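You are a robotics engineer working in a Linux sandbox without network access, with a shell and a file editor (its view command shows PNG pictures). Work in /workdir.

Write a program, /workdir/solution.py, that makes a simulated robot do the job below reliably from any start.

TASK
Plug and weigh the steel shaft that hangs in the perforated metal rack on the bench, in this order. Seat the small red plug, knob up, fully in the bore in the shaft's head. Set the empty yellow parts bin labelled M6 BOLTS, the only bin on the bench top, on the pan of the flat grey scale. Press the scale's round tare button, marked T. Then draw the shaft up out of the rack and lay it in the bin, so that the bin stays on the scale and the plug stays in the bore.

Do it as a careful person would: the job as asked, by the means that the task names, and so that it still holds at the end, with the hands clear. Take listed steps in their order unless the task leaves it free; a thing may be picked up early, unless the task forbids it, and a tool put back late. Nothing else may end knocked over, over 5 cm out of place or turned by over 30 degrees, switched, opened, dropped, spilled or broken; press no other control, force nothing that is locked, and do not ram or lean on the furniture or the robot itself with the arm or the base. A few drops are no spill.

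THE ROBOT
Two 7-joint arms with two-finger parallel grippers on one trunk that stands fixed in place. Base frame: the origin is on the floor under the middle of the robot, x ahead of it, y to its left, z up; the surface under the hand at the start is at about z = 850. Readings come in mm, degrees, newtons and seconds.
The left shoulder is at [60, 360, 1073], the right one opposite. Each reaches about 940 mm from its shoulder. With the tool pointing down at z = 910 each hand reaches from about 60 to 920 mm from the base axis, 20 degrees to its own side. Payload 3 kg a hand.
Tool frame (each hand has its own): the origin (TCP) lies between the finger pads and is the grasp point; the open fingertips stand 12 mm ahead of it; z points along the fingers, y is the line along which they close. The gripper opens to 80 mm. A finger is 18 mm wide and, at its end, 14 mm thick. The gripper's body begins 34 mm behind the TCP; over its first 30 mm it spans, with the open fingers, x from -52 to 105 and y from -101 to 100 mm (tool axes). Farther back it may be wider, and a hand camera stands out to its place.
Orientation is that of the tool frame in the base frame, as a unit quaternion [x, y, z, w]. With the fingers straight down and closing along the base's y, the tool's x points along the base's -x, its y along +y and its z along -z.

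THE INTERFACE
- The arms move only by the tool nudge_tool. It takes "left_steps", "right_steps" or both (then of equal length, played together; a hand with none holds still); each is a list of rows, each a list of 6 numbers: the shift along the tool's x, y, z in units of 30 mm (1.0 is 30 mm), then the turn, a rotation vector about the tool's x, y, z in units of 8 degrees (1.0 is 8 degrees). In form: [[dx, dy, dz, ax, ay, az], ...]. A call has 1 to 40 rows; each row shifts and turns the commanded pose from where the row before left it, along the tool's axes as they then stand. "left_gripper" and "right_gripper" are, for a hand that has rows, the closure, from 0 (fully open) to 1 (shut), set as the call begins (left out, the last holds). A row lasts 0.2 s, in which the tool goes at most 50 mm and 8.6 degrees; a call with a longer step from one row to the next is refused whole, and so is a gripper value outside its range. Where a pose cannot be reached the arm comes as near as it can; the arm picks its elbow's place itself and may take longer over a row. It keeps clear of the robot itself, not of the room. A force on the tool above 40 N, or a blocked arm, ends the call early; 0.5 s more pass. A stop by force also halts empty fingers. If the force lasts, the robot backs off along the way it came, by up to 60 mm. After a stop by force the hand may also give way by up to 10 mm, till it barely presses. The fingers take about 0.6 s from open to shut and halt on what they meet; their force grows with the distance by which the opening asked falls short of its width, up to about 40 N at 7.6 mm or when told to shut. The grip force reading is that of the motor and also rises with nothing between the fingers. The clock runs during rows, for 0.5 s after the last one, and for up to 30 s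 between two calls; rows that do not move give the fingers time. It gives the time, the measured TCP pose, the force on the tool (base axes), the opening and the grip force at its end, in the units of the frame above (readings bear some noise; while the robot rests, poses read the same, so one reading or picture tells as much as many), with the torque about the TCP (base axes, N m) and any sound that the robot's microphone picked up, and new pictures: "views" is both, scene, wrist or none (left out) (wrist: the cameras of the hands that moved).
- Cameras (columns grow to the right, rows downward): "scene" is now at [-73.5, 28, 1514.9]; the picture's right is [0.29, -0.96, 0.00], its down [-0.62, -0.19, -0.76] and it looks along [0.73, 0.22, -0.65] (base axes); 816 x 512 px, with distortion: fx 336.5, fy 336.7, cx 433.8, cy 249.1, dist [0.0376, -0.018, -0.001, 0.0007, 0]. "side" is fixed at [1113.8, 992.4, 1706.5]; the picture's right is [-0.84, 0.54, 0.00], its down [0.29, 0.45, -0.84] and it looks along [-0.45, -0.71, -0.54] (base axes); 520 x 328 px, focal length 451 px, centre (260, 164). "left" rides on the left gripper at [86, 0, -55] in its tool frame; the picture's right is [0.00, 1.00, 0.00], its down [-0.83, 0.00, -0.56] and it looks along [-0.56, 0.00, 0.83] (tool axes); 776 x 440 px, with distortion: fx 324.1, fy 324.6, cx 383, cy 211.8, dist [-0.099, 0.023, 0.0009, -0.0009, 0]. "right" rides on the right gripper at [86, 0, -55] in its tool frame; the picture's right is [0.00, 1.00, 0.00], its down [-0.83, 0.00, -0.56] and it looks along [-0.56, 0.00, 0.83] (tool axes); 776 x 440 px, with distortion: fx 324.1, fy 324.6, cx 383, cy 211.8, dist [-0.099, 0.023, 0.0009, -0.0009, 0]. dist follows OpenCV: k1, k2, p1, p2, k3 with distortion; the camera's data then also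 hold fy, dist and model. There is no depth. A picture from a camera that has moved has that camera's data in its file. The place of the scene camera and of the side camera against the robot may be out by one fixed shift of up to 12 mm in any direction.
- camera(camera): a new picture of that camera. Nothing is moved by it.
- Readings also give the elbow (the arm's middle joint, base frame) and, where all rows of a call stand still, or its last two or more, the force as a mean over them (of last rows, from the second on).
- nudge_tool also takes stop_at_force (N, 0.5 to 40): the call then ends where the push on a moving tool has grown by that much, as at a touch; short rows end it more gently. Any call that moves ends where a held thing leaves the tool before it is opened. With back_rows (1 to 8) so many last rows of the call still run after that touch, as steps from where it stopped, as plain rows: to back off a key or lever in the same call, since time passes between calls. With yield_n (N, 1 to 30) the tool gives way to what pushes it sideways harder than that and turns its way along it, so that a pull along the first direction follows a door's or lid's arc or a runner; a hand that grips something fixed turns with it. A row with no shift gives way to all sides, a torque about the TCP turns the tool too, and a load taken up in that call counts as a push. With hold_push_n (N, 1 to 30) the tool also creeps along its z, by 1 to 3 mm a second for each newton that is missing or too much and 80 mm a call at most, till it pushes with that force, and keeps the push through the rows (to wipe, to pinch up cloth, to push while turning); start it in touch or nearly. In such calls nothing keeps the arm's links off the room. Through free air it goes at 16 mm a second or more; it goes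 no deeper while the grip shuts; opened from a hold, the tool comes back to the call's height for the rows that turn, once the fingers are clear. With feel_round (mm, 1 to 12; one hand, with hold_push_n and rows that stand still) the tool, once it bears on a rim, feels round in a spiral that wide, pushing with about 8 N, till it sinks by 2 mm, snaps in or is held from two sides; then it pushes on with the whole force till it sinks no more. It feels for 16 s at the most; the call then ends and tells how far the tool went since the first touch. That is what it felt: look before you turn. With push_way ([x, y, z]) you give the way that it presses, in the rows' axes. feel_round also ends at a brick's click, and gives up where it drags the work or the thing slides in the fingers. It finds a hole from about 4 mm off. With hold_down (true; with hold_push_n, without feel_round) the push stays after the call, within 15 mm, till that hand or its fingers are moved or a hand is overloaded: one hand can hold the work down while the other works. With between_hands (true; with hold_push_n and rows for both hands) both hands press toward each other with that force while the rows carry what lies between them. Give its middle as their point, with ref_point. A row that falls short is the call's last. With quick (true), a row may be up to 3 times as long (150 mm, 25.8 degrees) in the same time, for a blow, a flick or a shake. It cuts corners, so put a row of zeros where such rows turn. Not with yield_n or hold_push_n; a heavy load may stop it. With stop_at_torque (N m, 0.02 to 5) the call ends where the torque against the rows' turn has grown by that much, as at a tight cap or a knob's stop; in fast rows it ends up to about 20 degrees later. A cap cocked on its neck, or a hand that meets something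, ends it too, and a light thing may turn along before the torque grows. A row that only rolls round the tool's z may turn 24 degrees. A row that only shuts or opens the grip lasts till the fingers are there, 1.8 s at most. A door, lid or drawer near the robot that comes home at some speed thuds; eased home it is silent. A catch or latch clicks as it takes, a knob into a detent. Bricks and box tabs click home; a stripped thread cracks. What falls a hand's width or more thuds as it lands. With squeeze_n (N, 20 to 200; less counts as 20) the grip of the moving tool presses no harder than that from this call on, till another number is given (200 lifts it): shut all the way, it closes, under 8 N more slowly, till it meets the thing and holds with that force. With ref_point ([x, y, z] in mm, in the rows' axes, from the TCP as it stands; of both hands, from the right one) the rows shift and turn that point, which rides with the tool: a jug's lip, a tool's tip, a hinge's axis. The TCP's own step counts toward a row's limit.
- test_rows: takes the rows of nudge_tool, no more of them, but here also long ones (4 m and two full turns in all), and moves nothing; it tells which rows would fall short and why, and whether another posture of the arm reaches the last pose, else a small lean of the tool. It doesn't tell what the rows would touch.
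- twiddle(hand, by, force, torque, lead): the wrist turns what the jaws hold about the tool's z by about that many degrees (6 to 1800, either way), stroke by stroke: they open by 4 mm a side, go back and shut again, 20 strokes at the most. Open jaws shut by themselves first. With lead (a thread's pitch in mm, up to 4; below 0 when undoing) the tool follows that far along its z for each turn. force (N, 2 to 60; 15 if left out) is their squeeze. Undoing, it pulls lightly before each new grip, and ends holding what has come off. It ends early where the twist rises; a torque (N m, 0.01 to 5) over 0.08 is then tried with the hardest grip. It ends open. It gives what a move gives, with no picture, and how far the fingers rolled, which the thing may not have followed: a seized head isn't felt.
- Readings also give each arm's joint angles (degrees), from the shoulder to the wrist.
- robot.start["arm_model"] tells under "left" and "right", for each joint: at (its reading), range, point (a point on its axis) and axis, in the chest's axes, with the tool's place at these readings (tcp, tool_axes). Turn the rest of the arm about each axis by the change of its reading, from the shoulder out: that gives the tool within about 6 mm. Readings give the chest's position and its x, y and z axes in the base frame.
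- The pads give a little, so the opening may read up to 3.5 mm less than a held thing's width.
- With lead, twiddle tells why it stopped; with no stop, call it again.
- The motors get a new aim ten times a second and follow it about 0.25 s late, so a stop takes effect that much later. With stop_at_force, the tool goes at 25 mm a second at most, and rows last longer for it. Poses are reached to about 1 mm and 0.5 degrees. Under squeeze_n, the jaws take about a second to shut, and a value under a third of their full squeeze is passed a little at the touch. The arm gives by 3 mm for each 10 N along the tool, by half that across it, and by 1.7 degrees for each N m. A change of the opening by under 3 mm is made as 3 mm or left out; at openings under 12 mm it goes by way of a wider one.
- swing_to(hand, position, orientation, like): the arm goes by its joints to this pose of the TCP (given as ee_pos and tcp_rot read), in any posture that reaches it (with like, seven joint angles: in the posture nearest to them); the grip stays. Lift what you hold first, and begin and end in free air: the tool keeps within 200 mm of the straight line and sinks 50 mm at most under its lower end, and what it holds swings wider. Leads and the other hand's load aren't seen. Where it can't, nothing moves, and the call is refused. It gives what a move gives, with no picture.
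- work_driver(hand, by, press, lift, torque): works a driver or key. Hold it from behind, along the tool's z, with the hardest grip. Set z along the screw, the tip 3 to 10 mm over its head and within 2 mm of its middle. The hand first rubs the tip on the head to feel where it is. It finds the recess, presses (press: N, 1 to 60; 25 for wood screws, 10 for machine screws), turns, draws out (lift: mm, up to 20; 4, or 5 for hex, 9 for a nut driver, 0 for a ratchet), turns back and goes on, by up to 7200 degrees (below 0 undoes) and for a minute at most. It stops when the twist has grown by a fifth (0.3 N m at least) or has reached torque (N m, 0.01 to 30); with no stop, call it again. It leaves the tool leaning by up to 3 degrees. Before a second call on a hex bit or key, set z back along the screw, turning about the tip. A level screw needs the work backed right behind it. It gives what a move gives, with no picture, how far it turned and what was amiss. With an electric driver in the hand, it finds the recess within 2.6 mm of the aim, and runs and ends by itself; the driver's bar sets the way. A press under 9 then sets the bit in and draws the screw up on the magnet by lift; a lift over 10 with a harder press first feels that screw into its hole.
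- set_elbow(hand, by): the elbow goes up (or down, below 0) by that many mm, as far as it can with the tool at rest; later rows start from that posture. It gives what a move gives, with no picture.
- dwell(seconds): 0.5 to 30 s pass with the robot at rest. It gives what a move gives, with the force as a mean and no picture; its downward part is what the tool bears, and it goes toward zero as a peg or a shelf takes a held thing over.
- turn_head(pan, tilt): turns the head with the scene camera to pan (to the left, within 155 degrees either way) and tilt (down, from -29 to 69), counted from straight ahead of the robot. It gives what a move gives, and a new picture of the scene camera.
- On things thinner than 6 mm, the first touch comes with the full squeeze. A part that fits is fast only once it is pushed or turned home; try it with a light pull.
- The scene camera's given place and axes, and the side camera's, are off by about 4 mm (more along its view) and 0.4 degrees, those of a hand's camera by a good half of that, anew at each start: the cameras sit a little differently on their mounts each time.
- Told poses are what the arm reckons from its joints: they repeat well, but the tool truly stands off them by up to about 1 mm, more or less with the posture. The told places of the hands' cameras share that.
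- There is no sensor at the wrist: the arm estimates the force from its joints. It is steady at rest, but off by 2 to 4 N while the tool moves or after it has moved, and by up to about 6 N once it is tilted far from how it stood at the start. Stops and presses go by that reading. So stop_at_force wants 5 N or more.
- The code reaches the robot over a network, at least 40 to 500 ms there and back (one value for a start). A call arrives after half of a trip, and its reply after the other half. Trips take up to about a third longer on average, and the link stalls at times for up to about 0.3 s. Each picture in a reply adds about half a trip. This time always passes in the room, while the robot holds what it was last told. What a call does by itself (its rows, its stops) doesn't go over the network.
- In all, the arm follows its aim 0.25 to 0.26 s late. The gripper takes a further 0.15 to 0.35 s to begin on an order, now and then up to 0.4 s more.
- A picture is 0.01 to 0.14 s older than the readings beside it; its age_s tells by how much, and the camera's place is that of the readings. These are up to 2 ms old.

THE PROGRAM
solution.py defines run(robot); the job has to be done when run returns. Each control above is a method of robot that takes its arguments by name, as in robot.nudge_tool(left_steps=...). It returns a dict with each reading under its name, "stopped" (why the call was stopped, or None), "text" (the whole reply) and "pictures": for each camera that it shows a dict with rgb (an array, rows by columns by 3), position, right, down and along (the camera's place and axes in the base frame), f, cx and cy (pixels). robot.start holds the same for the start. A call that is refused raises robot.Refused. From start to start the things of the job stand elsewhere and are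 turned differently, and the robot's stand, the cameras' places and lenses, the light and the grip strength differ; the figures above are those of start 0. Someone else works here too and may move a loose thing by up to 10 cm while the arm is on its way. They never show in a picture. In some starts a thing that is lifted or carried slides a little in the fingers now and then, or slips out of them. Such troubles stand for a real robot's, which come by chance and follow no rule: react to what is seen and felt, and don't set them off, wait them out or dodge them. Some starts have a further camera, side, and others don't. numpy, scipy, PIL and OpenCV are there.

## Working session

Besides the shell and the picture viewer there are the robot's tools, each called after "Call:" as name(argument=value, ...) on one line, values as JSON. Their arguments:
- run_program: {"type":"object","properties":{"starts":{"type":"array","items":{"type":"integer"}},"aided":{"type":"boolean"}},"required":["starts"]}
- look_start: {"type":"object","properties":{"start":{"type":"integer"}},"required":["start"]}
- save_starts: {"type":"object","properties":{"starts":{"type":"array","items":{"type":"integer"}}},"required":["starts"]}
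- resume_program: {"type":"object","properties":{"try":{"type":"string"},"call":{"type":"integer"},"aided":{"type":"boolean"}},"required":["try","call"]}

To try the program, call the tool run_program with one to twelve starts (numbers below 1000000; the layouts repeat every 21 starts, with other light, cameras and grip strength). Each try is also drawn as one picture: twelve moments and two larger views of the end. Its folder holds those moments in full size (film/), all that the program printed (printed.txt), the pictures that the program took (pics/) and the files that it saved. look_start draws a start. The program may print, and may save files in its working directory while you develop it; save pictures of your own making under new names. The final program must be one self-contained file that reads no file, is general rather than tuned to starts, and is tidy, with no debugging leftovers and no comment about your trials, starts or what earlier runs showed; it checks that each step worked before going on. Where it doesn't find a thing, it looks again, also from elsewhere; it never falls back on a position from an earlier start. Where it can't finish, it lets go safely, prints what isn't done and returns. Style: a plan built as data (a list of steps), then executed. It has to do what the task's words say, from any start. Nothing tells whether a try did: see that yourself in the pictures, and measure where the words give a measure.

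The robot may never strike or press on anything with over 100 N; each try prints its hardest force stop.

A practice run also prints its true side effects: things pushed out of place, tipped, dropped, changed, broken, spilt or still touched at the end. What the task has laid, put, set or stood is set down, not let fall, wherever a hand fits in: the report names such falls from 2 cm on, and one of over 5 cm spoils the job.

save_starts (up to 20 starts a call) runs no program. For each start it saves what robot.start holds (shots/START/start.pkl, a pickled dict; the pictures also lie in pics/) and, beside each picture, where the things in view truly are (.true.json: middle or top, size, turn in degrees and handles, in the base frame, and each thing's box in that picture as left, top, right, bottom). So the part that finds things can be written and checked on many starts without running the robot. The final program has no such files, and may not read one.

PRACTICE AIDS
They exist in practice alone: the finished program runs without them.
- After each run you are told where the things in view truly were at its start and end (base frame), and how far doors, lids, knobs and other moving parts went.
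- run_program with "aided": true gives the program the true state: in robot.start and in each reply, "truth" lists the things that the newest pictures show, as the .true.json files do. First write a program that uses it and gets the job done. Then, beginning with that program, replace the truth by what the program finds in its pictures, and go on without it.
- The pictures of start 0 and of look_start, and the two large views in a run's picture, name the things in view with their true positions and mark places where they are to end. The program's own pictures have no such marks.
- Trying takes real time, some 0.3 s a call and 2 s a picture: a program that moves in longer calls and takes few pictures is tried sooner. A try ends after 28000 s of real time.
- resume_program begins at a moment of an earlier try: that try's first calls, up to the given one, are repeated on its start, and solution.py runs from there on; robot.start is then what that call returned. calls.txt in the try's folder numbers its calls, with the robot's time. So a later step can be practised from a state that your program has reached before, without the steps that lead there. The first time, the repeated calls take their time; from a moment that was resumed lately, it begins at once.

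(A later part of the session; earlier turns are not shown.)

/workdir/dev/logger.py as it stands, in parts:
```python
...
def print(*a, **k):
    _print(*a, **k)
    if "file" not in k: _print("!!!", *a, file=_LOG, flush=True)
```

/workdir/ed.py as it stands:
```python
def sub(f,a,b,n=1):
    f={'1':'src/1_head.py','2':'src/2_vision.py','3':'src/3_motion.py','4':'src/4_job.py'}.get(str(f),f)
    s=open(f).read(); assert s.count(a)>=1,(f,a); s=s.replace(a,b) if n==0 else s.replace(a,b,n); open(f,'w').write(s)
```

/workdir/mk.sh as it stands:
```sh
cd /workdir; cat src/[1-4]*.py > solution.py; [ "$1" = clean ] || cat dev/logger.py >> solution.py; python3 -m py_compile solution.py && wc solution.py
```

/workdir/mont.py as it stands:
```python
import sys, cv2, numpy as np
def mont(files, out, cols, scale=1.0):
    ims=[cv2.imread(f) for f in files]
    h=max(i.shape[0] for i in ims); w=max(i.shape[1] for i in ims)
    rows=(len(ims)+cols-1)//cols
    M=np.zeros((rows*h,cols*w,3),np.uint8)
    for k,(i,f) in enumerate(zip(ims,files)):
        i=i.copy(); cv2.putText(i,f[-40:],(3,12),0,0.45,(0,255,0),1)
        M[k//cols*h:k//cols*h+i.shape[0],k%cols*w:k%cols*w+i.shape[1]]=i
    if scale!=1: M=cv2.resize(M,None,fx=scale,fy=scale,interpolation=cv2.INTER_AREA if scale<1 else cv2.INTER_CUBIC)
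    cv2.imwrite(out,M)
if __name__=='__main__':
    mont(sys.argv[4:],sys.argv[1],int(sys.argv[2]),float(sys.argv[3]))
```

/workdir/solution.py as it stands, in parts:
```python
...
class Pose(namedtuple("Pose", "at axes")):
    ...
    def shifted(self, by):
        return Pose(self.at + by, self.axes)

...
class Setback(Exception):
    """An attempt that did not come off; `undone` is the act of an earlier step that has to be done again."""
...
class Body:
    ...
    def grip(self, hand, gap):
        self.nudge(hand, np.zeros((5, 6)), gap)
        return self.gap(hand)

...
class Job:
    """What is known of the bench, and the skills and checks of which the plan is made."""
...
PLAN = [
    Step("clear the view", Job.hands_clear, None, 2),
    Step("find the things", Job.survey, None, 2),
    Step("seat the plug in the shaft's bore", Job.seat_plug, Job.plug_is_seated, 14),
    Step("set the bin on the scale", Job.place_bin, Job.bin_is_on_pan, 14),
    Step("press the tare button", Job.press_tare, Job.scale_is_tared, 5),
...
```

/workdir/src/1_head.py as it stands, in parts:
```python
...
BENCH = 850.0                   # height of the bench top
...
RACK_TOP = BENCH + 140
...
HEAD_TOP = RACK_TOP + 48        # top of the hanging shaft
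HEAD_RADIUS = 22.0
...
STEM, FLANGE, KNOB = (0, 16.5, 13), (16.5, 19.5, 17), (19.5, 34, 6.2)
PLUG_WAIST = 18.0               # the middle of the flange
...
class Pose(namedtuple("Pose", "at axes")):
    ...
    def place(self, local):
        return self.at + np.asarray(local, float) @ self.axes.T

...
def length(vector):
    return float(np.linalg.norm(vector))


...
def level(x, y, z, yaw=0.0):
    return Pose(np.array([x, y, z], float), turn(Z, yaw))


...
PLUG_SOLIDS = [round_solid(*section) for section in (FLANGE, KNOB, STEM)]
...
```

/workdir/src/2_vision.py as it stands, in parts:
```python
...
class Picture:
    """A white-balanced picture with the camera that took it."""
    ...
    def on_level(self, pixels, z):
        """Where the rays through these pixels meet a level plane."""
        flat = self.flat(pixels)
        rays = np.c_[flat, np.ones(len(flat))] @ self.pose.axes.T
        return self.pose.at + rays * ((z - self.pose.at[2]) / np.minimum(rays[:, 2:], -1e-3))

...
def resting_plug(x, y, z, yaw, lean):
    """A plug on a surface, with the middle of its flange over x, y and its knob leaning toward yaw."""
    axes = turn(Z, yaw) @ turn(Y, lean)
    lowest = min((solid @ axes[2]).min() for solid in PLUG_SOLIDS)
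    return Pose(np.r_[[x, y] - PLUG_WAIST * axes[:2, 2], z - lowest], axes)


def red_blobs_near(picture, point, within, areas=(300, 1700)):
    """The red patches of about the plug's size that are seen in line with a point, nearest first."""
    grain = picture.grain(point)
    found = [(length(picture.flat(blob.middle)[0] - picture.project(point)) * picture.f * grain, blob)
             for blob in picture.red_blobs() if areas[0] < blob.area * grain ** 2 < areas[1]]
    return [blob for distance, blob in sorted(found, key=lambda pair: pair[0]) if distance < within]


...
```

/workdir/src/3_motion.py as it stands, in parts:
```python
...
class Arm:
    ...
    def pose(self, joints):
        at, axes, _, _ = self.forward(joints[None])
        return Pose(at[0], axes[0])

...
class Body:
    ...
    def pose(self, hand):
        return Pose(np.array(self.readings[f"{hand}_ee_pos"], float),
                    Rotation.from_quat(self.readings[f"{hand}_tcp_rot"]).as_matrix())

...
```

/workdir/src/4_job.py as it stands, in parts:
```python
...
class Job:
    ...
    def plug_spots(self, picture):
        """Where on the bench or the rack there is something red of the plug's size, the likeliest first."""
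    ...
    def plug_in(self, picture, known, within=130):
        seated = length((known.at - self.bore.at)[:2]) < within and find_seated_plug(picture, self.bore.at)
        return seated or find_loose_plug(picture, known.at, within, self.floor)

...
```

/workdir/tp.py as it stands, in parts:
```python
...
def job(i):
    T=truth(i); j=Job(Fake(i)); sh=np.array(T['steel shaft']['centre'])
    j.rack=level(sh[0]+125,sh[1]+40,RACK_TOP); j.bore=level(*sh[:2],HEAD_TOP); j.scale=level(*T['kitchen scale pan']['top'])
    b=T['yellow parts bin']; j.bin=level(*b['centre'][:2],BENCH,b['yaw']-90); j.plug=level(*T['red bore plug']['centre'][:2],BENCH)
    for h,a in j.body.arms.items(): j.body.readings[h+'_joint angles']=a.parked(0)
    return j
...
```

Call:
run_program(starts=[1001,1002,1003,1004,1005,1006,1007,1008,1009,1010,1011])

```text
start 1001: the program ran to its end; ended at 385 s after 247 calls; force stops 0; side effects: none; picture: runs/036_start1001/film.png
truly, at the start (base frame, mm): red bore plug middle [575.0, -367.0, 867.0], turned 157.0 degrees; shaft bore at A4 top [750.0, 82.0, 999.0], turned -90.0 degrees; yellow parts bin middle [523.0, 196.0, 893.0], turned 55.0 degrees; kitchen scale pan top [573.0, -130.0, 868.0], turned -90.0 degrees; kitchen scale tare button middle [469.0, -185.0, 869.0], slid to -0.0 (shut 0.0, open 2.0); steel shaft middle [750.0, 82.0, 948.0], turned -16.0 degrees; kitchen scale middle [555.0, -130.0, 859.0], turned -90.0 degrees
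truly, at the end (base frame, mm): red bore plug middle [741.0, 84.0, 1055.0], turned -117.0 degrees; shaft bore at A4 top [750.0, 82.0, 999.0], turned -90.0 degrees; yellow parts bin middle [523.0, 196.0, 893.0], turned 55.0 degrees; kitchen scale pan top [573.0, -130.0, 868.0], turned -90.0 degrees; kitchen scale tare button middle [469.0, -185.0, 869.0], slid to -0.0 (shut 0.0, open 2.0); steel shaft middle [750.0, 82.0, 948.0], turned -16.0 degrees
truly, parts that move: kitchen scale tare button slides from 0 (shut) to 2 (open) mm: -0 at the start, -0 to -0 on the way, -0 at the end; clamp wedge bolt slides from 0 (shut) to 72 (open) mm: 0 at the start, 0 to 0 on the way, 0 at the end; right bench drawer slides from 0 (shut) to 340 (open) mm: 0 at the start, 0 to 0 on the way, 0 at the end
seat the plug in the shaft's bore: the plug is not in the hand
seat the plug in the shaft's bore: the left hand fell short of its aim
seat the plug in the shaft's bore: the plug is not where it was
seat the plug in the shaft's bore: the plug is not where it was
seat the plug in the shaft's bore: the plug is not where it was
seat the plug in the shaft's bore: the plug is not where it was
seat the plug in the shaft's bore: the plug is not where it was
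seat the plug in the shaft's bore: the plug is not where it was
seat the plug in the shaft's bore: the plug is not where it was
seat the plug in the shaft's bore: the plug is not where it was
seat the plug in the shaft's bore: the plug is not where it was
seat the plug in the shaft's bore: the plug is not where it was
seat the plug in the shaft's bore: the plug is not where it was
seat the plug in the shaft's bore: the plug is not where it was
Not done: seat the plug in the shaft's bore; set the bin on the scale; press the tare button; lay the shaft in the bin

start 1002: the program ran to its end; ended at 166 s after 99 calls; force stops 0; side effects: none; picture: runs/036_start1002/film.png
truly, at the start (base frame, mm): red bore plug middle [378.0, -870.0, 867.0], turned -86.0 degrees; shaft bore at A4 top [550.0, -368.0, 999.0], turned -90.0 degrees; yellow parts bin middle [381.0, -145.0, 893.0], turned -170.0 degrees; kitchen scale pan top [373.0, -580.0, 868.0], turned -90.0 degrees; kitchen scale tare button middle [269.0, -635.0, 869.0], slid to -0.0 (shut 0.0, open 2.0); steel shaft middle [550.0, -368.0, 948.0], turned -16.0 degrees; clamp wedge bolt middle [720.0, -10.0, 1138.0], slid to 0.0 (shut 0.0, open 72.0); red sealing clamp middle [791.0, 100.0, 1232.0], turned to 100.0 degrees (shut 0.0, open 100.0)
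truly, at the end (base frame, mm): red bore plug middle [378.0, -488.0, 899.0], turned 16.0 degrees; shaft bore at A4 top [377.0, -529.0, 895.0], turned -3.0 degrees; yellow parts bin middle [383.0, -584.0, 911.0], turned -179.0 degrees; kitchen scale pan top [373.0, -580.0, 868.0], turned -90.0 degrees; kitchen scale tare button middle [269.0, -635.0, 869.0], slid to -0.0 (shut 0.0, open 2.0); steel shaft middle [376.0, -579.0, 889.0], turned 9.0 degrees
truly, parts that move: kitchen scale tare button slides from 0 (shut) to 2 (open) mm: -0 at the start, -0 to 1.6 on the way, -0 at the end; clamp wedge bolt slides from 0 (shut) to 72 (open) mm: 0 at the start, 0 to 0 on the way, 0 at the end; red sealing clamp turns from 0 (shut) to 100 (open) degrees: 100 at the start, 100 to 100 on the way, 100 at the end; right bench drawer slides from 0 (shut) to 340 (open) mm: 0 at the start, 0 to 0 on the way, 0 at the end; leak tester start button slides from 0 (shut) to 4 (open) mm: -0 at the start, -0 to -0 on the way, -0 at the end; leak tester power switch turns from 0 (shut) to 90 (open) degrees: 0 at the start, 0 to 0 on the way, 0 at the end; left bench drawer slides from 0 (shut) to 340 (open) mm: 0 at the start, 0 to 0 on the way, 0 at the end
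Done.

start 1003: the program ran to its end; ended at 206 s after 96 calls; force stops 0; side effects: none; picture: runs/036_start1003/film.png
truly, at the start (base frame, mm): red bore plug middle [523.0, -723.0, 867.0], turned -149.0 degrees; shaft bore at A4 top [750.0, -168.0, 999.0], turned -90.0 degrees; yellow parts bin middle [533.0, -90.0, 893.0], turned 46.0 degrees; kitchen scale pan top [573.0, -380.0, 868.0], turned -90.0 degrees; kitchen scale tare button middle [469.0, -435.0, 869.0], slid to -0.0 (shut 0.0, open 2.0); steel shaft middle [750.0, -168.0, 948.0], turned -16.0 degrees; kitchen scale middle [555.0, -380.0, 859.0], turned -90.0 degrees
truly, at the end (base frame, mm): red bore plug middle [566.0, -466.0, 899.0], turned -174.0 degrees; shaft bore at A4 top [566.0, -425.0, 895.0], turned 180.0 degrees; yellow parts bin middle [581.0, -375.0, 911.0], turned 1.0 degrees; kitchen scale pan top [573.0, -380.0, 868.0], turned -90.0 degrees; kitchen scale tare button middle [469.0, -435.0, 869.0], slid to -0.0 (shut 0.0, open 2.0); steel shaft middle [567.0, -374.0, 890.0], turned -154.0 degrees
truly, parts that move: kitchen scale tare button slides from 0 (shut) to 2 (open) mm: -0 at the start, -0 to 1.6 on the way, -0 at the end; right bench drawer slides from 0 (shut) to 340 (open) mm: 0 at the start, 0 to 0 on the way, 0 at the end; clamp wedge bolt slides from 0 (shut) to 72 (open) mm: 0 at the start, 0 to 0 on the way, 0 at the end
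Done.

start 1004: the program ran to its end; ended at 244 s after 113 calls; force stops 0; side effects: none; picture: runs/036_start1004/film.png
truly, at the start (base frame, mm): red bore plug middle [373.0, -395.0, 867.0], turned 55.0 degrees; shaft bore at A4 top [550.0, 32.0, 999.0], turned -90.0 degrees; yellow parts bin middle [349.0, 212.0, 893.0], turned -170.0 degrees; kitchen scale pan top [373.0, -180.0, 868.0], turned -90.0 degrees; kitchen scale tare button middle [269.0, -235.0, 869.0], slid to -0.0 (shut 0.0, open 2.0); steel shaft middle [550.0, 32.0, 948.0], turned -16.0 degrees; clamp wedge bolt middle [720.0, 390.0, 1138.0], slid to 0.0 (shut 0.0, open 72.0)
truly, at the end (base frame, mm): red bore plug middle [370.0, -84.0, 899.0], turned -180.0 degrees; shaft bore at A4 top [371.0, -125.0, 895.0], turned 1.0 degrees; yellow parts bin middle [382.0, -179.0, 911.0], turned -179.0 degrees; kitchen scale pan top [373.0, -180.0, 868.0], turned -90.0 degrees; kitchen scale tare button middle [269.0, -235.0, 869.0], slid to -0.0 (shut 0.0, open 2.0); steel shaft middle [371.0, -175.0, 890.0], turned 28.0 degrees
truly, parts that move: kitchen scale tare button slides from 0 (shut) to 2 (open) mm: -0 at the start, -0 to 1.6 on the way, -0 at the end; clamp wedge bolt slides from 0 (shut) to 72 (open) mm: 0 at the start, 0 to 0 on the way, 0 at the end; right bench drawer slides from 0 (shut) to 340 (open) mm: 0 at the start, 0 to 0 on the way, 0 at the end; leak tester start button slides from 0 (shut) to 4 (open) mm: -0 at the start, -0 to -0 on the way, -0 at the end; left bench drawer slides from 0 (shut) to 340 (open) mm: 0 at the start, 0 to 0 on the way, 0 at the end
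Done.

start 1005: the program ran to its end; ended at 224 s after 113 calls; force stops 0; side effects: none; picture: runs/036_start1005/film.png
truly, at the start (base frame, mm): red bore plug middle [368.0, -259.0, 867.0], turned 34.0 degrees; shaft bore at A4 top [600.0, 282.0, 999.0], turned -90.0 degrees; yellow parts bin middle [409.0, 344.0, 893.0], turned 21.0 degrees; kitchen scale pan top [423.0, 70.0, 868.0], turned -90.0 degrees; kitchen scale tare button middle [319.0, 15.0, 869.0], slid to -0.0 (shut 0.0, open 2.0); steel shaft middle [600.0, 282.0, 948.0], turned -16.0 degrees; clamp wedge bolt middle [770.0, 640.0, 1138.0], slid to 0.0 (shut 0.0, open 72.0); kitchen scale middle [405.0, 70.0, 859.0], turned -90.0 degrees; red sealing clamp middle [841.0, 750.0, 1232.0], turned to 100.0 degrees (shut 0.0, open 100.0)
truly, at the end (base frame, mm): red bore plug middle [427.0, -19.0, 900.0], turned -15.0 degrees; shaft bore at A4 top [427.0, 22.0, 895.0], turned 179.0 degrees; yellow parts bin middle [429.0, 78.0, 911.0], turned 1.0 degrees; kitchen scale pan top [423.0, 70.0, 868.0], turned -90.0 degrees; kitchen scale tare button middle [319.0, 15.0, 869.0], slid to -0.0 (shut 0.0, open 2.0); steel shaft middle [426.0, 73.0, 889.0], turned -170.0 degrees
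truly, parts that move: kitchen scale tare button slides from 0 (shut) to 2 (open) mm: -0 at the start, -0 to 1.6 on the way, -0 at the end; clamp wedge bolt slides from 0 (shut) to 72 (open) mm: 0 at the start, 0 to 0 on the way, 0 at the end; red sealing clamp turns from 0 (shut) to 100 (open) degrees: 100 at the start, 100 to 100 on the way, 100 at the end; right bench drawer slides from 0 (shut) to 340 (open) mm: 0 at the start, 0 to 0 on the way, 0 at the end; left bench drawer slides from 0 (shut) to 340 (open) mm: 0 at the start, 0 to 0 on the way, 0 at the end
Done.

start 1006: the program ran to its end; ended at 214 s after 112 calls; force stops 0; side effects: none; picture: runs/036_start1006/film.png
truly, at the start (base frame, mm): red bore plug middle [371.0, -447.0, 867.0], turned 56.0 degrees; shaft bore at A4 top [600.0, 82.0, 999.0], turned -90.0 degrees; yellow parts bin middle [415.0, 344.0, 893.0], turned -23.0 degrees; kitchen scale pan top [423.0, -130.0, 868.0], turned -90.0 degrees; kitchen scale tare button middle [319.0, -185.0, 869.0], slid to -0.0 (shut 0.0, open 2.0); steel shaft middle [600.0, 82.0, 948.0], turned -16.0 degrees; clamp wedge bolt middle [770.0, 440.0, 1138.0], slid to 0.0 (shut 0.0, open 72.0)
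truly, at the end (base frame, mm): red bore plug middle [413.0, -216.0, 900.0], turned 7.0 degrees; shaft bore at A4 top [415.0, -175.0, 895.0], turned -174.0 degrees; yellow parts bin middle [436.0, -124.0, 911.0], turned 1.0 degrees; kitchen scale pan top [423.0, -130.0, 868.0], turned -90.0 degrees; kitchen scale tare button middle [319.0, -185.0, 869.0], slid to -0.0 (shut 0.0, open 2.0); steel shaft middle [416.0, -125.0, 889.0], turned -11.0 degrees
truly, parts that move: kitchen scale tare button slides from 0 (shut) to 2 (open) mm: -0 at the start, -0 to 1.6 on the way, -0 at the end; clamp wedge bolt slides from 0 (shut) to 72 (open) mm: 0 at the start, 0 to 0 on the way, 0 at the end; right bench drawer slides from 0 (shut) to 340 (open) mm: 0 at the start, 0 to 0 on the way, 0 at the end; leak tester start button slides from 0 (shut) to 4 (open) mm: -0 at the start, -0 to -0 on the way, -0 at the end; leak tester power switch turns from 0 (shut) to 90 (open) degrees: 0 at the start, 0 to 0 on the way, 0 at the end; left bench drawer slides from 0 (shut) to 340 (open) mm: 0 at the start, 0 to 0 on the way, 0 at the end
Done.

start 1007: the program ran to its end; ended at 195 s after 109 calls; force stops 0; side effects: none; picture: runs/036_start1007/film.png
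truly, at the start (base frame, mm): red bore plug middle [565.0, -291.0, 867.0], turned 41.0 degrees; shaft bore at A4 top [800.0, 82.0, 999.0], turned -90.0 degrees; yellow parts bin middle [605.0, 248.0, 893.0], turned 79.0 degrees; kitchen scale pan top [623.0, -130.0, 868.0], turned -90.0 degrees; kitchen scale tare button middle [519.0, -185.0, 869.0], slid to -0.0 (shut 0.0, open 2.0); steel shaft middle [800.0, 82.0, 948.0], turned -16.0 degrees; kitchen scale middle [605.0, -130.0, 859.0], turned -90.0 degrees
truly, at the end (base frame, mm): red bore plug middle [618.0, -215.0, 899.0], turned -13.0 degrees; shaft bore at A4 top [619.0, -175.0, 895.0], turned 179.0 degrees; yellow parts bin middle [633.0, -120.0, 911.0], turned 0.0 degrees; kitchen scale pan top [623.0, -130.0, 868.0], turned -90.0 degrees; kitchen scale tare button middle [519.0, -185.0, 869.0], slid to -0.0 (shut 0.0, open 2.0); steel shaft middle [620.0, -124.0, 890.0], turned -154.0 degrees
truly, parts that move: kitchen scale tare button slides from 0 (shut) to 2 (open) mm: -0 at the start, -0 to 1.6 on the way, -0 at the end; clamp wedge bolt slides from 0 (shut) to 72 (open) mm: 0 at the start, 0 to 0 on the way, 0 at the end; right bench drawer slides from 0 (shut) to 340 (open) mm: 0 at the start, 0 to 0 on the way, 0 at the end; leak tester start button slides from 0 (shut) to 4 (open) mm: -0 at the start, -0 to -0 on the way, -0 at the end; left bench drawer slides from 0 (shut) to 340 (open) mm: 0 at the start, 0 to 0 on the way, 0 at the end
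Done.

start 1008: the program ran to its end; ended at 237 s after 133 calls; force stops 0; side effects: none; picture: runs/036_start1008/film.png
truly, at the start (base frame, mm): red bore plug middle [637.0, -281.0, 867.0], turned -26.0 degrees; shaft bore at A4 top [800.0, 182.0, 999.0], turned -90.0 degrees; yellow parts bin middle [603.0, 329.0, 893.0], turned 172.0 degrees; kitchen scale pan top [623.0, -30.0, 868.0], turned -90.0 degrees; kitchen scale tare button middle [519.0, -85.0, 869.0], slid to -0.0 (shut 0.0, open 2.0); steel shaft middle [800.0, 182.0, 948.0], turned -16.0 degrees; kitchen scale middle [605.0, -30.0, 859.0], turned -90.0 degrees
truly, at the end (base frame, mm): red bore plug middle [621.0, 66.0, 899.0], turned 9.0 degrees; shaft bore at A4 top [621.0, 25.0, 895.0], turned -1.0 degrees; yellow parts bin middle [631.0, -30.0, 911.0], turned -179.0 degrees; kitchen scale pan top [623.0, -30.0, 868.0], turned -90.0 degrees; kitchen scale tare button middle [519.0, -85.0, 869.0], slid to -0.0 (shut 0.0, open 2.0); steel shaft middle [622.0, -25.0, 889.0], turned 10.0 degrees
truly, parts that move: kitchen scale tare button slides from 0 (shut) to 2 (open) mm: -0 at the start, -0 to 1.6 on the way, -0 at the end; clamp wedge bolt slides from 0 (shut) to 72 (open) mm: 0 at the start, 0 to 0 on the way, 0 at the end; right bench drawer slides from 0 (shut) to 340 (open) mm: 0 at the start, 0 to 0 on the way, 0 at the end; left bench drawer slides from 0 (shut) to 340 (open) mm: 0 at the start, 0 to 0 on the way, 0 at the end; leak tester start button slides from 0 (shut) to 4 (open) mm: -0 at the start, -0 to -0 on the way, -0 at the end
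set the bin on the scale: the bin is not in the hand
set the bin on the scale: the bin is not in the hand
Done.

start 1009: the program ran to its end; ended at 178 s after 99 calls; force stops 0; side effects: none; picture: runs/036_start1009/film.png
truly, at the start (base frame, mm): red bore plug middle [459.0, -862.0, 867.0], turned 50.0 degrees; shaft bore at A4 top [550.0, -368.0, 999.0], turned -90.0 degrees; yellow parts bin middle [350.0, -124.0, 893.0], turned -71.0 degrees; kitchen scale pan top [373.0, -580.0, 868.0], turned -90.0 degrees; kitchen scale tare button middle [269.0, -635.0, 869.0], slid to -0.0 (shut 0.0, open 2.0); steel shaft middle [550.0, -368.0, 948.0], turned -16.0 degrees; clamp wedge bolt middle [720.0, -10.0, 1138.0], slid to 0.0 (shut 0.0, open 72.0); red sealing clamp middle [791.0, 100.0, 1232.0], turned to 100.0 degrees (shut 0.0, open 100.0)
truly, at the end (base frame, mm): red bore plug middle [375.0, -484.0, 899.0], turned -177.0 degrees; shaft bore at A4 top [375.0, -525.0, 895.0], turned -2.0 degrees; yellow parts bin middle [382.0, -583.0, 911.0], turned -180.0 degrees; kitchen scale pan top [373.0, -580.0, 868.0], turned -90.0 degrees; kitchen scale tare button middle [269.0, -635.0, 869.0], slid to -0.0 (shut 0.0, open 2.0); steel shaft middle [376.0, -576.0, 889.0], turned 10.0 degrees
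truly, parts that move: kitchen scale tare button slides from 0 (shut) to 2 (open) mm: -0 at the start, -0 to 1.8 on the way, -0 at the end; clamp wedge bolt slides from 0 (shut) to 72 (open) mm: 0 at the start, 0 to 0 on the way, 0 at the end; red sealing clamp turns from 0 (shut) to 100 (open) degrees: 100 at the start, 100 to 100 on the way, 100 at the end; right bench drawer slides from 0 (shut) to 340 (open) mm: 0 at the start, 0 to 0 on the way, 0 at the end; leak tester start button slides from 0 (shut) to 4 (open) mm: -0 at the start, -0 to -0 on the way, -0 at the end; leak tester power switch turns from 0 (shut) to 90 (open) degrees: 0 at the start, 0 to 0 on the way, 0 at the end; left bench drawer slides from 0 (shut) to 340 (open) mm: 0 at the start, 0 to 0 on the way, 0 at the end
Done.

start 1010: the program ran to its end; ended at 205 s after 109 calls; force stops 0; side effects: none; picture: runs/036_start1010/film.png
truly, at the start (base frame, mm): red bore plug middle [495.0, -231.0, 867.0], turned 2.0 degrees; shaft bore at A4 top [650.0, 232.0, 999.0], turned -90.0 degrees; yellow parts bin middle [455.0, 274.0, 893.0], turned -3.0 degrees; kitchen scale pan top [473.0, 20.0, 868.0], turned -90.0 degrees; kitchen scale tare button middle [369.0, -35.0, 869.0], slid to -0.0 (shut 0.0, open 2.0); steel shaft middle [650.0, 232.0, 948.0], turned -16.0 degrees; clamp wedge bolt middle [820.0, 590.0, 1138.0], slid to 0.0 (shut 0.0, open 72.0); kitchen scale middle [455.0, 20.0, 859.0], turned -90.0 degrees; steel parts dish middle [810.0, -300.0, 871.0], turned -90.0 degrees
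truly, at the end (base frame, mm): red bore plug middle [472.0, -67.0, 899.0], turned -1.0 degrees; shaft bore at A4 top [472.0, -26.0, 895.0], turned -179.0 degrees; yellow parts bin middle [481.0, 23.0, 911.0], turned 0.0 degrees; kitchen scale pan top [473.0, 20.0, 868.0], turned -90.0 degrees; kitchen scale tare button middle [369.0, -35.0, 869.0], slid to -0.0 (shut 0.0, open 2.0); steel shaft middle [472.0, 24.0, 890.0], turned -153.0 degrees
truly, parts that move: kitchen scale tare button slides from 0 (shut) to 2 (open) mm: -0 at the start, -0 to 1.7 on the way, -0 at the end; clamp wedge bolt slides from 0 (shut) to 72 (open) mm: 0 at the start, 0 to 0 on the way, 0 at the end; right bench drawer slides from 0 (shut) to 340 (open) mm: 0 at the start, 0 to 0 on the way, 0 at the end; left bench drawer slides from 0 (shut) to 340 (open) mm: 0 at the start, 0 to 0 on the way, 0 at the end
Done.

start 1011: the program ran to its end; ended at 211 s after 111 calls; force stops 0; side effects: none; picture: runs/036_start1011/film.png
truly, at the start (base frame, mm): red bore plug middle [509.0, -323.0, 867.0], turned -33.0 degrees; shaft bore at A4 top [700.0, 282.0, 999.0], turned -90.0 degrees; yellow parts bin middle [523.0, 392.0, 893.0], turned 25.0 degrees; kitchen scale pan top [523.0, 70.0, 868.0], turned -90.0 degrees; kitchen scale tare button middle [419.0, 15.0, 869.0], slid to -0.0 (shut 0.0, open 2.0); steel shaft middle [700.0, 282.0, 948.0], turned -16.0 degrees; kitchen scale middle [505.0, 70.0, 859.0], turned -90.0 degrees
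truly, at the end (base frame, mm): red bore plug middle [530.0, -24.0, 900.0], turned -166.0 degrees; shaft bore at A4 top [530.0, 17.0, 895.0], turned 179.0 degrees; yellow parts bin middle [533.0, 72.0, 911.0], turned 1.0 degrees; kitchen scale pan top [523.0, 70.0, 868.0], turned -90.0 degrees; kitchen scale tare button middle [419.0, 15.0, 869.0], slid to -0.0 (shut 0.0, open 2.0); steel shaft middle [529.0, 67.0, 889.0], turned -170.0 degrees
truly, parts that move: kitchen scale tare button slides from 0 (shut) to 2 (open) mm: -0 at the start, -0 to 1.6 on the way, -0 at the end; clamp wedge bolt slides from 0 (shut) to 72 (open) mm: 0 at the start, 0 to 0 on the way, 0 at the end; right bench drawer slides from 0 (shut) to 340 (open) mm: 0 at the start, 0 to 0 on the way, 0 at the end; left bench drawer slides from 0 (shut) to 340 (open) mm: 0 at the start, 0 to 0 on the way, 0 at the end
Done.
```

```bash
cd /workdir && ls runs/036_start1001/pics | grep png | tr '\n' ' '; sed -n 14,60p runs/036_start1001/calls.txt | tr '\n' ';'
```

```text
000_left.png 000_right.png 000_scene.png 000_side.png 003_scene.png 007_left.png 009_left.png 016_right.png 021_right.png 027_right.png 029_right.png 037_right.png 043_scene.png 046_left.png 049_left.png 053_right.png 057_left.png 062_left.png 066_right.png 070_left.png 072_left.png 082_left.png 084_scene.png 087_left.png 090_left.png 093_right.png 097_right.png 101_right.png 107_right.png 109_right.png 114_right.png 119_right.png 124_scene.png 127_right.png 132_right.png 137_right.png 139_right.png 144_right.png 149_right.png 154_scene.png 157_right.png 164_left.png 169_left.png 171_left.png 176_left.png 181_left.png 186_scene.png 189_right.png 197_left.png 202_left.png 204_left.png 209_left.png 214_left.png 218_scene.png 221_right.png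 228_left.png 233_left.png 235_left.png 240_left.png 245_left.png 249_scene.png 252_right.png 259_left.png 265_left.png 267_left.png 271_left.png 276_left.png 14 29.7 s swing_to;15 29.8 s test_rows;16 31.0 s nudge_tool;17 31.1 s camera;18 32.6 s nudge_tool;19 35.6 s swing_to;20 35.7 s test_rows;21 36.9 s nudge_tool;22 37.0 s camera;23 38.2 s nudge_tool;24 38.3 s camera;25 39.5 s nudge_tool;26 41.6 s nudge_tool;27 43.6 s nudge_tool;28 47.6 s nudge_tool;29 48.6 s nudge_tool;30 48.7 s camera;31 50.2 s nudge_tool;32 51.2 s nudge_tool;33 54.3 s swing_to;34 57.1 s swing_to;35 58.2 s turn_head;36 61.2 s swing_to;37 63.0 s swing_to;38 63.1 s camera;39 67.8 s swing_to;40 67.9 s camera;41 70.4 s swing_to;42 72.8 s swing_to;43 73.0 s camera;44 75.6 s swing_to;45 79.3 s swing_to;46 79.4 s camera;47 82.3 s swing_to;48 85.5 s swing_to;49 86.2 s swing_to;50 86.3 s camera;51 88.9 s swing_to;52 91.3 s swing_to;53 91.4 s camera;54 94.0 s swing_to;55 96.4 s swing_to;56 96.5 s camera;57 100.4 s swing_to;58 100.5 s camera;59 106.3 s swing_to;60 106.5 s test_rows;
```

View /workdir/runs/036_start1001/film.png

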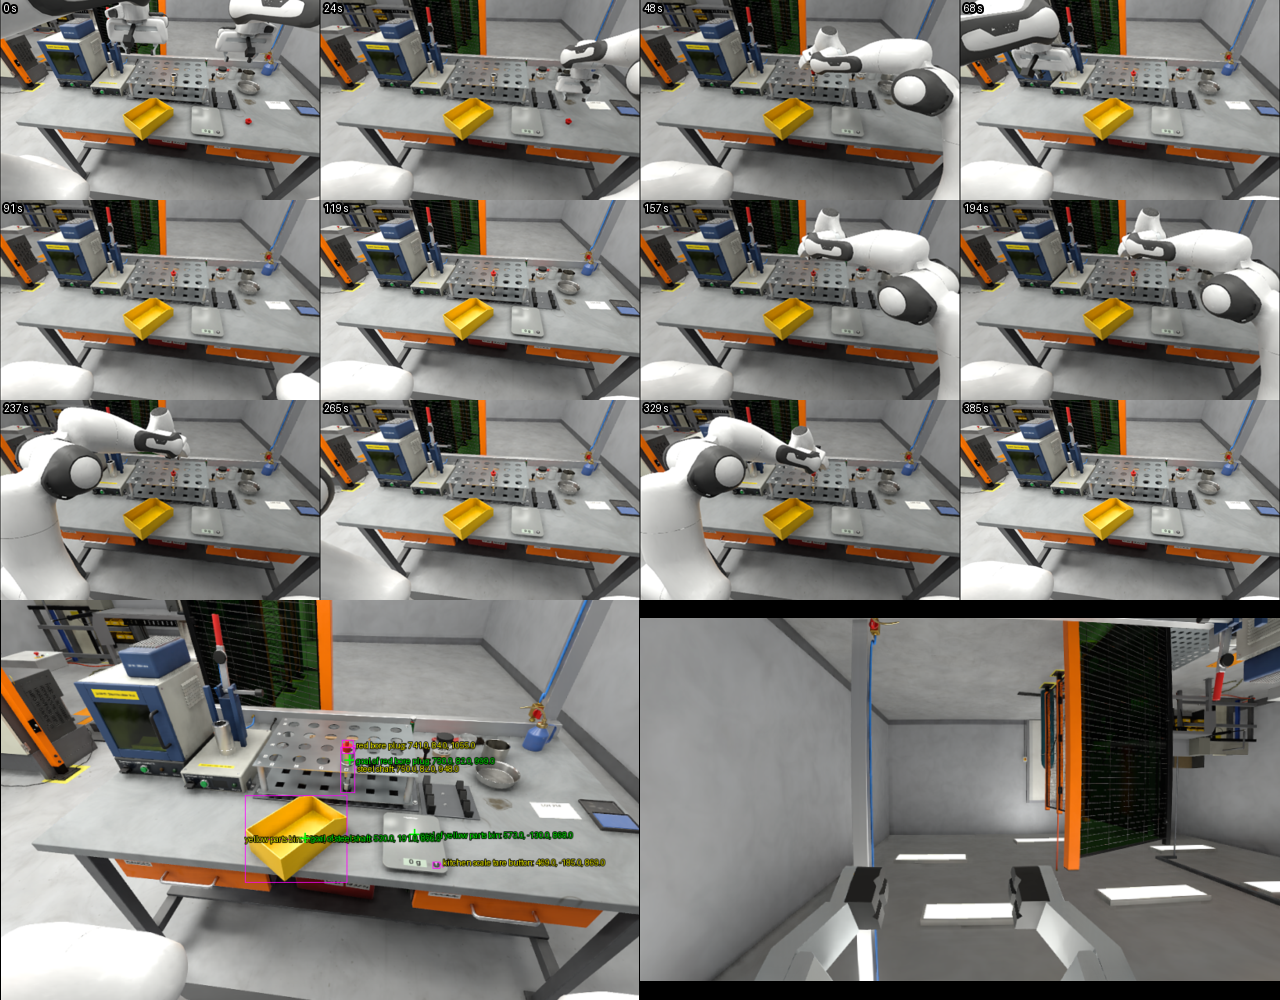

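```bash
cd /workdir && P=runs/036_start1001/pics; python3 mont.py /tmp/m.png 3 0.55 $P/037_right.png $P/046_left.png $P/072_left.png $P/082_left.png $P/107_right.png $P/109_right.png
```

```text
(no output)
```

View /tmp/m.png

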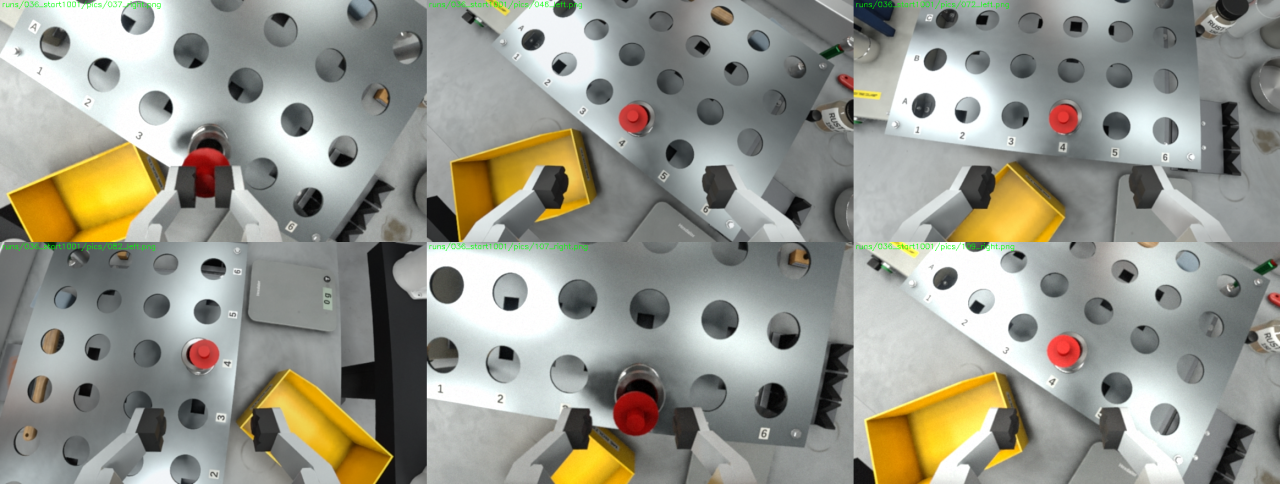

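```bash
cd /workdir && cat > /tmp/e.py <<'EOF'
from ed import sub
sub(4,'''        """The height of whatever a small thing would rest on under a point."""
''','''        """The height of whatever a small thing would rest on under a point."""
        if self.bore and length((point - self.bore.at)[:2]) < HEAD_RADIUS + STEM[2] and point[2] > HEAD_TOP - 10:
            return HEAD_TOP
''')
sub(2,'''        if pose:
            return resting_plug(*pose.place(PLUG_WAIST * Z)[:2], z, pose.yaw, pose.lean)
''','''        rested = pose and resting_plug(*pose.place(PLUG_WAIST * Z)[:2], z, pose.yaw, pose.lean)
        if rested and abs(rested.at[2] - pose.at[2]) < 25:
            return rested
''')
sub(4,'''        for (moves, goal), steep in itertools.product(stages, (False, True)):
''','''        for (moves, goal), steep in itertools.product(stages, (False, True) if self.plug.at[2] < RACK_TOP else [True]):
''')
EOF
PYTHONPATH=. python3 /tmp/e.py; sh mk.sh; cat > /tmp/t.py <<'EOF'
import sys; sys.path.insert(0,'/workdir')
from tp import *
import tp
from PIL import Image
def load(f):
    d=json.load(open(f[:-4]+'.json')); d['rgb']=np.array(Image.open(f).convert('RGB')); return Picture(d)
j=job(14)
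for n in ('046_left','049_left','053_right','057_left','062_left','066_right','070_left','072_left','082_left','087_left','097_right','107_right','109_right','169_left','181_left'):
    p=load(f'runs/036_start1001/pics/{n}.png'); spots=j.plug_spots(p)
    r=j.plug_in(p,level(750,82,HEAD_TOP-STEM[1]))
    print(n,round(length(p.pose.at-j.bore.at)),[s.at for s in spots][:1], r and (r.at,round(r.lean)))
# normal close-ups: how far is the fitted height from the floor
rp=tp.resting_plug; offs=[]
for d in sorted(glob.glob('runs/03[2356]_start*')):
    i=int(d.split('start')[1])%21; j=job(i)
    for f in sorted(glob.glob(d+'/pics/0[0-3]*t.png')):
        if f.split('/')[-1].startswith('000'): continue
        p=load(f)
        if length(p.pose.at-j.plug.at)<300:
            for blob in red_blobs_near(p,j.plug.at+17*Z,12):
                x,y,_=p.on_level(blob.middle,BENCH+17)[0]
                fit=p.fit(blob.rim,PLUG_SOLIDS,level,[x,y,BENCH,0],[10,10,2,1]); offs.append((round(fit.pose.at[2]-BENCH,1),round(fit.share,2),f))
offs.sort(); print(len(offs),offs[:3],offs[-3:])
EOF
python3 /tmp/t.py
```

```text
 1569  9401 78294 solution.py
046_left 230 [array([ 750. ,   82. , 1021.5])] (array([ 741.9,   85.2, 1038. ]), 0)
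049_left 578 [] None
053_right 673 [array([ 750. ,   82. , 1021.5])] (array([ 739.8,   75.9, 1038. ]), 0)
057_left 231 [array([ 750. ,   82. , 1021.5])] (array([ 744.5,   84. , 1038. ]), 0)
062_left 746 [] None
066_right 857 [] None
070_left 564 [array([ 750. ,   82. , 1021.5])] (array([ 747.5,   82.9, 1038. ]), 0)
072_left 230 [array([ 750. ,   82. , 1021.5])] (array([ 742.8,   85.2, 1038. ]), 0)
082_left 225 [array([ 750. ,   82. , 1021.5])] (array([ 744.1,   84.5, 1038. ]), 0)
087_left 230 [array([ 750. ,   82. , 1021.5])] (array([ 742.3,   85.5, 1038. ]), 0)
097_right 230 [array([ 750. ,   82. , 1021.5])] (array([ 744.8,   86.4, 1021.5]), 0)
107_right 150 [array([ 750. ,   82. , 1021.5])] (array([ 742.1,   86.7, 1038. ]), 0)
109_right 200 [array([ 750. ,   82. , 1021.5])] (array([ 740.1,   86. , 1038. ]), 0)
169_left 150 [array([ 750. ,   82. , 1021.5])] (array([ 743.2,   86.4, 1038. ]), 0)
181_left 120 [array([ 750. ,   82. , 1021.5])] (array([ 742.8,   85.6, 1038. ]), 0)
96 [(np.float64(-8.9), 0.94, 'runs/035_start59/pics/016_right.png'), (np.float64(-8.6), 0.95, 'runs/036_start1005/pics/015_right.png'), (np.float64(-8.2), 0.96, 'runs/036_start1004/pics/017_right.png')] [(np.float64(1.8), 0.97, 'runs/035_start60/pics/030_left.png'), (np.float64(1.8), 0.98, 'runs/035_start60/pics/032_left.png'), (np.float64(3.1), 0.97, 'runs/032_start48/pics/028_left.png')]
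```

```bash
cd /workdir && cat > dev/drop.py <<'EOF'

# ---- test hook: let the plug go once just above the bore
_carry = Job.carry
_dropped = []
def _drop(self, hand, way, gaps, name, **o):
    if name == "plug" and o.get("swing") == 4 and not _dropped and length(self.bore.at[:2] - [750, 82]) > 25:
        _dropped.append(1)
        rng = np.random.default_rng(int(self.bore.at[0] * 1000) % 9973)
        off = np.r_[rng.uniform(-4, 4, 2), rng.uniform(-3, 12)]
        _carry(self, hand, [way[-1].shifted(off)], gaps, name, **o)
        self.body.grip(hand, 30); self.body.grip(hand, 30); self.holding = None
        raise Setback(f"hook: dropped at {off}")
    _carry(self, hand, way, gaps, name, **o)
Job.carry = _drop
_sp = Job.plug_is_seated
def _stop(self):
    ok = _sp(self)
    if ok and _dropped: PLAN[3:] = []
    return ok
Job.plug_is_seated = _stop
EOF
cat dev/drop.py >> solution.py
```

```text
(no output)
```

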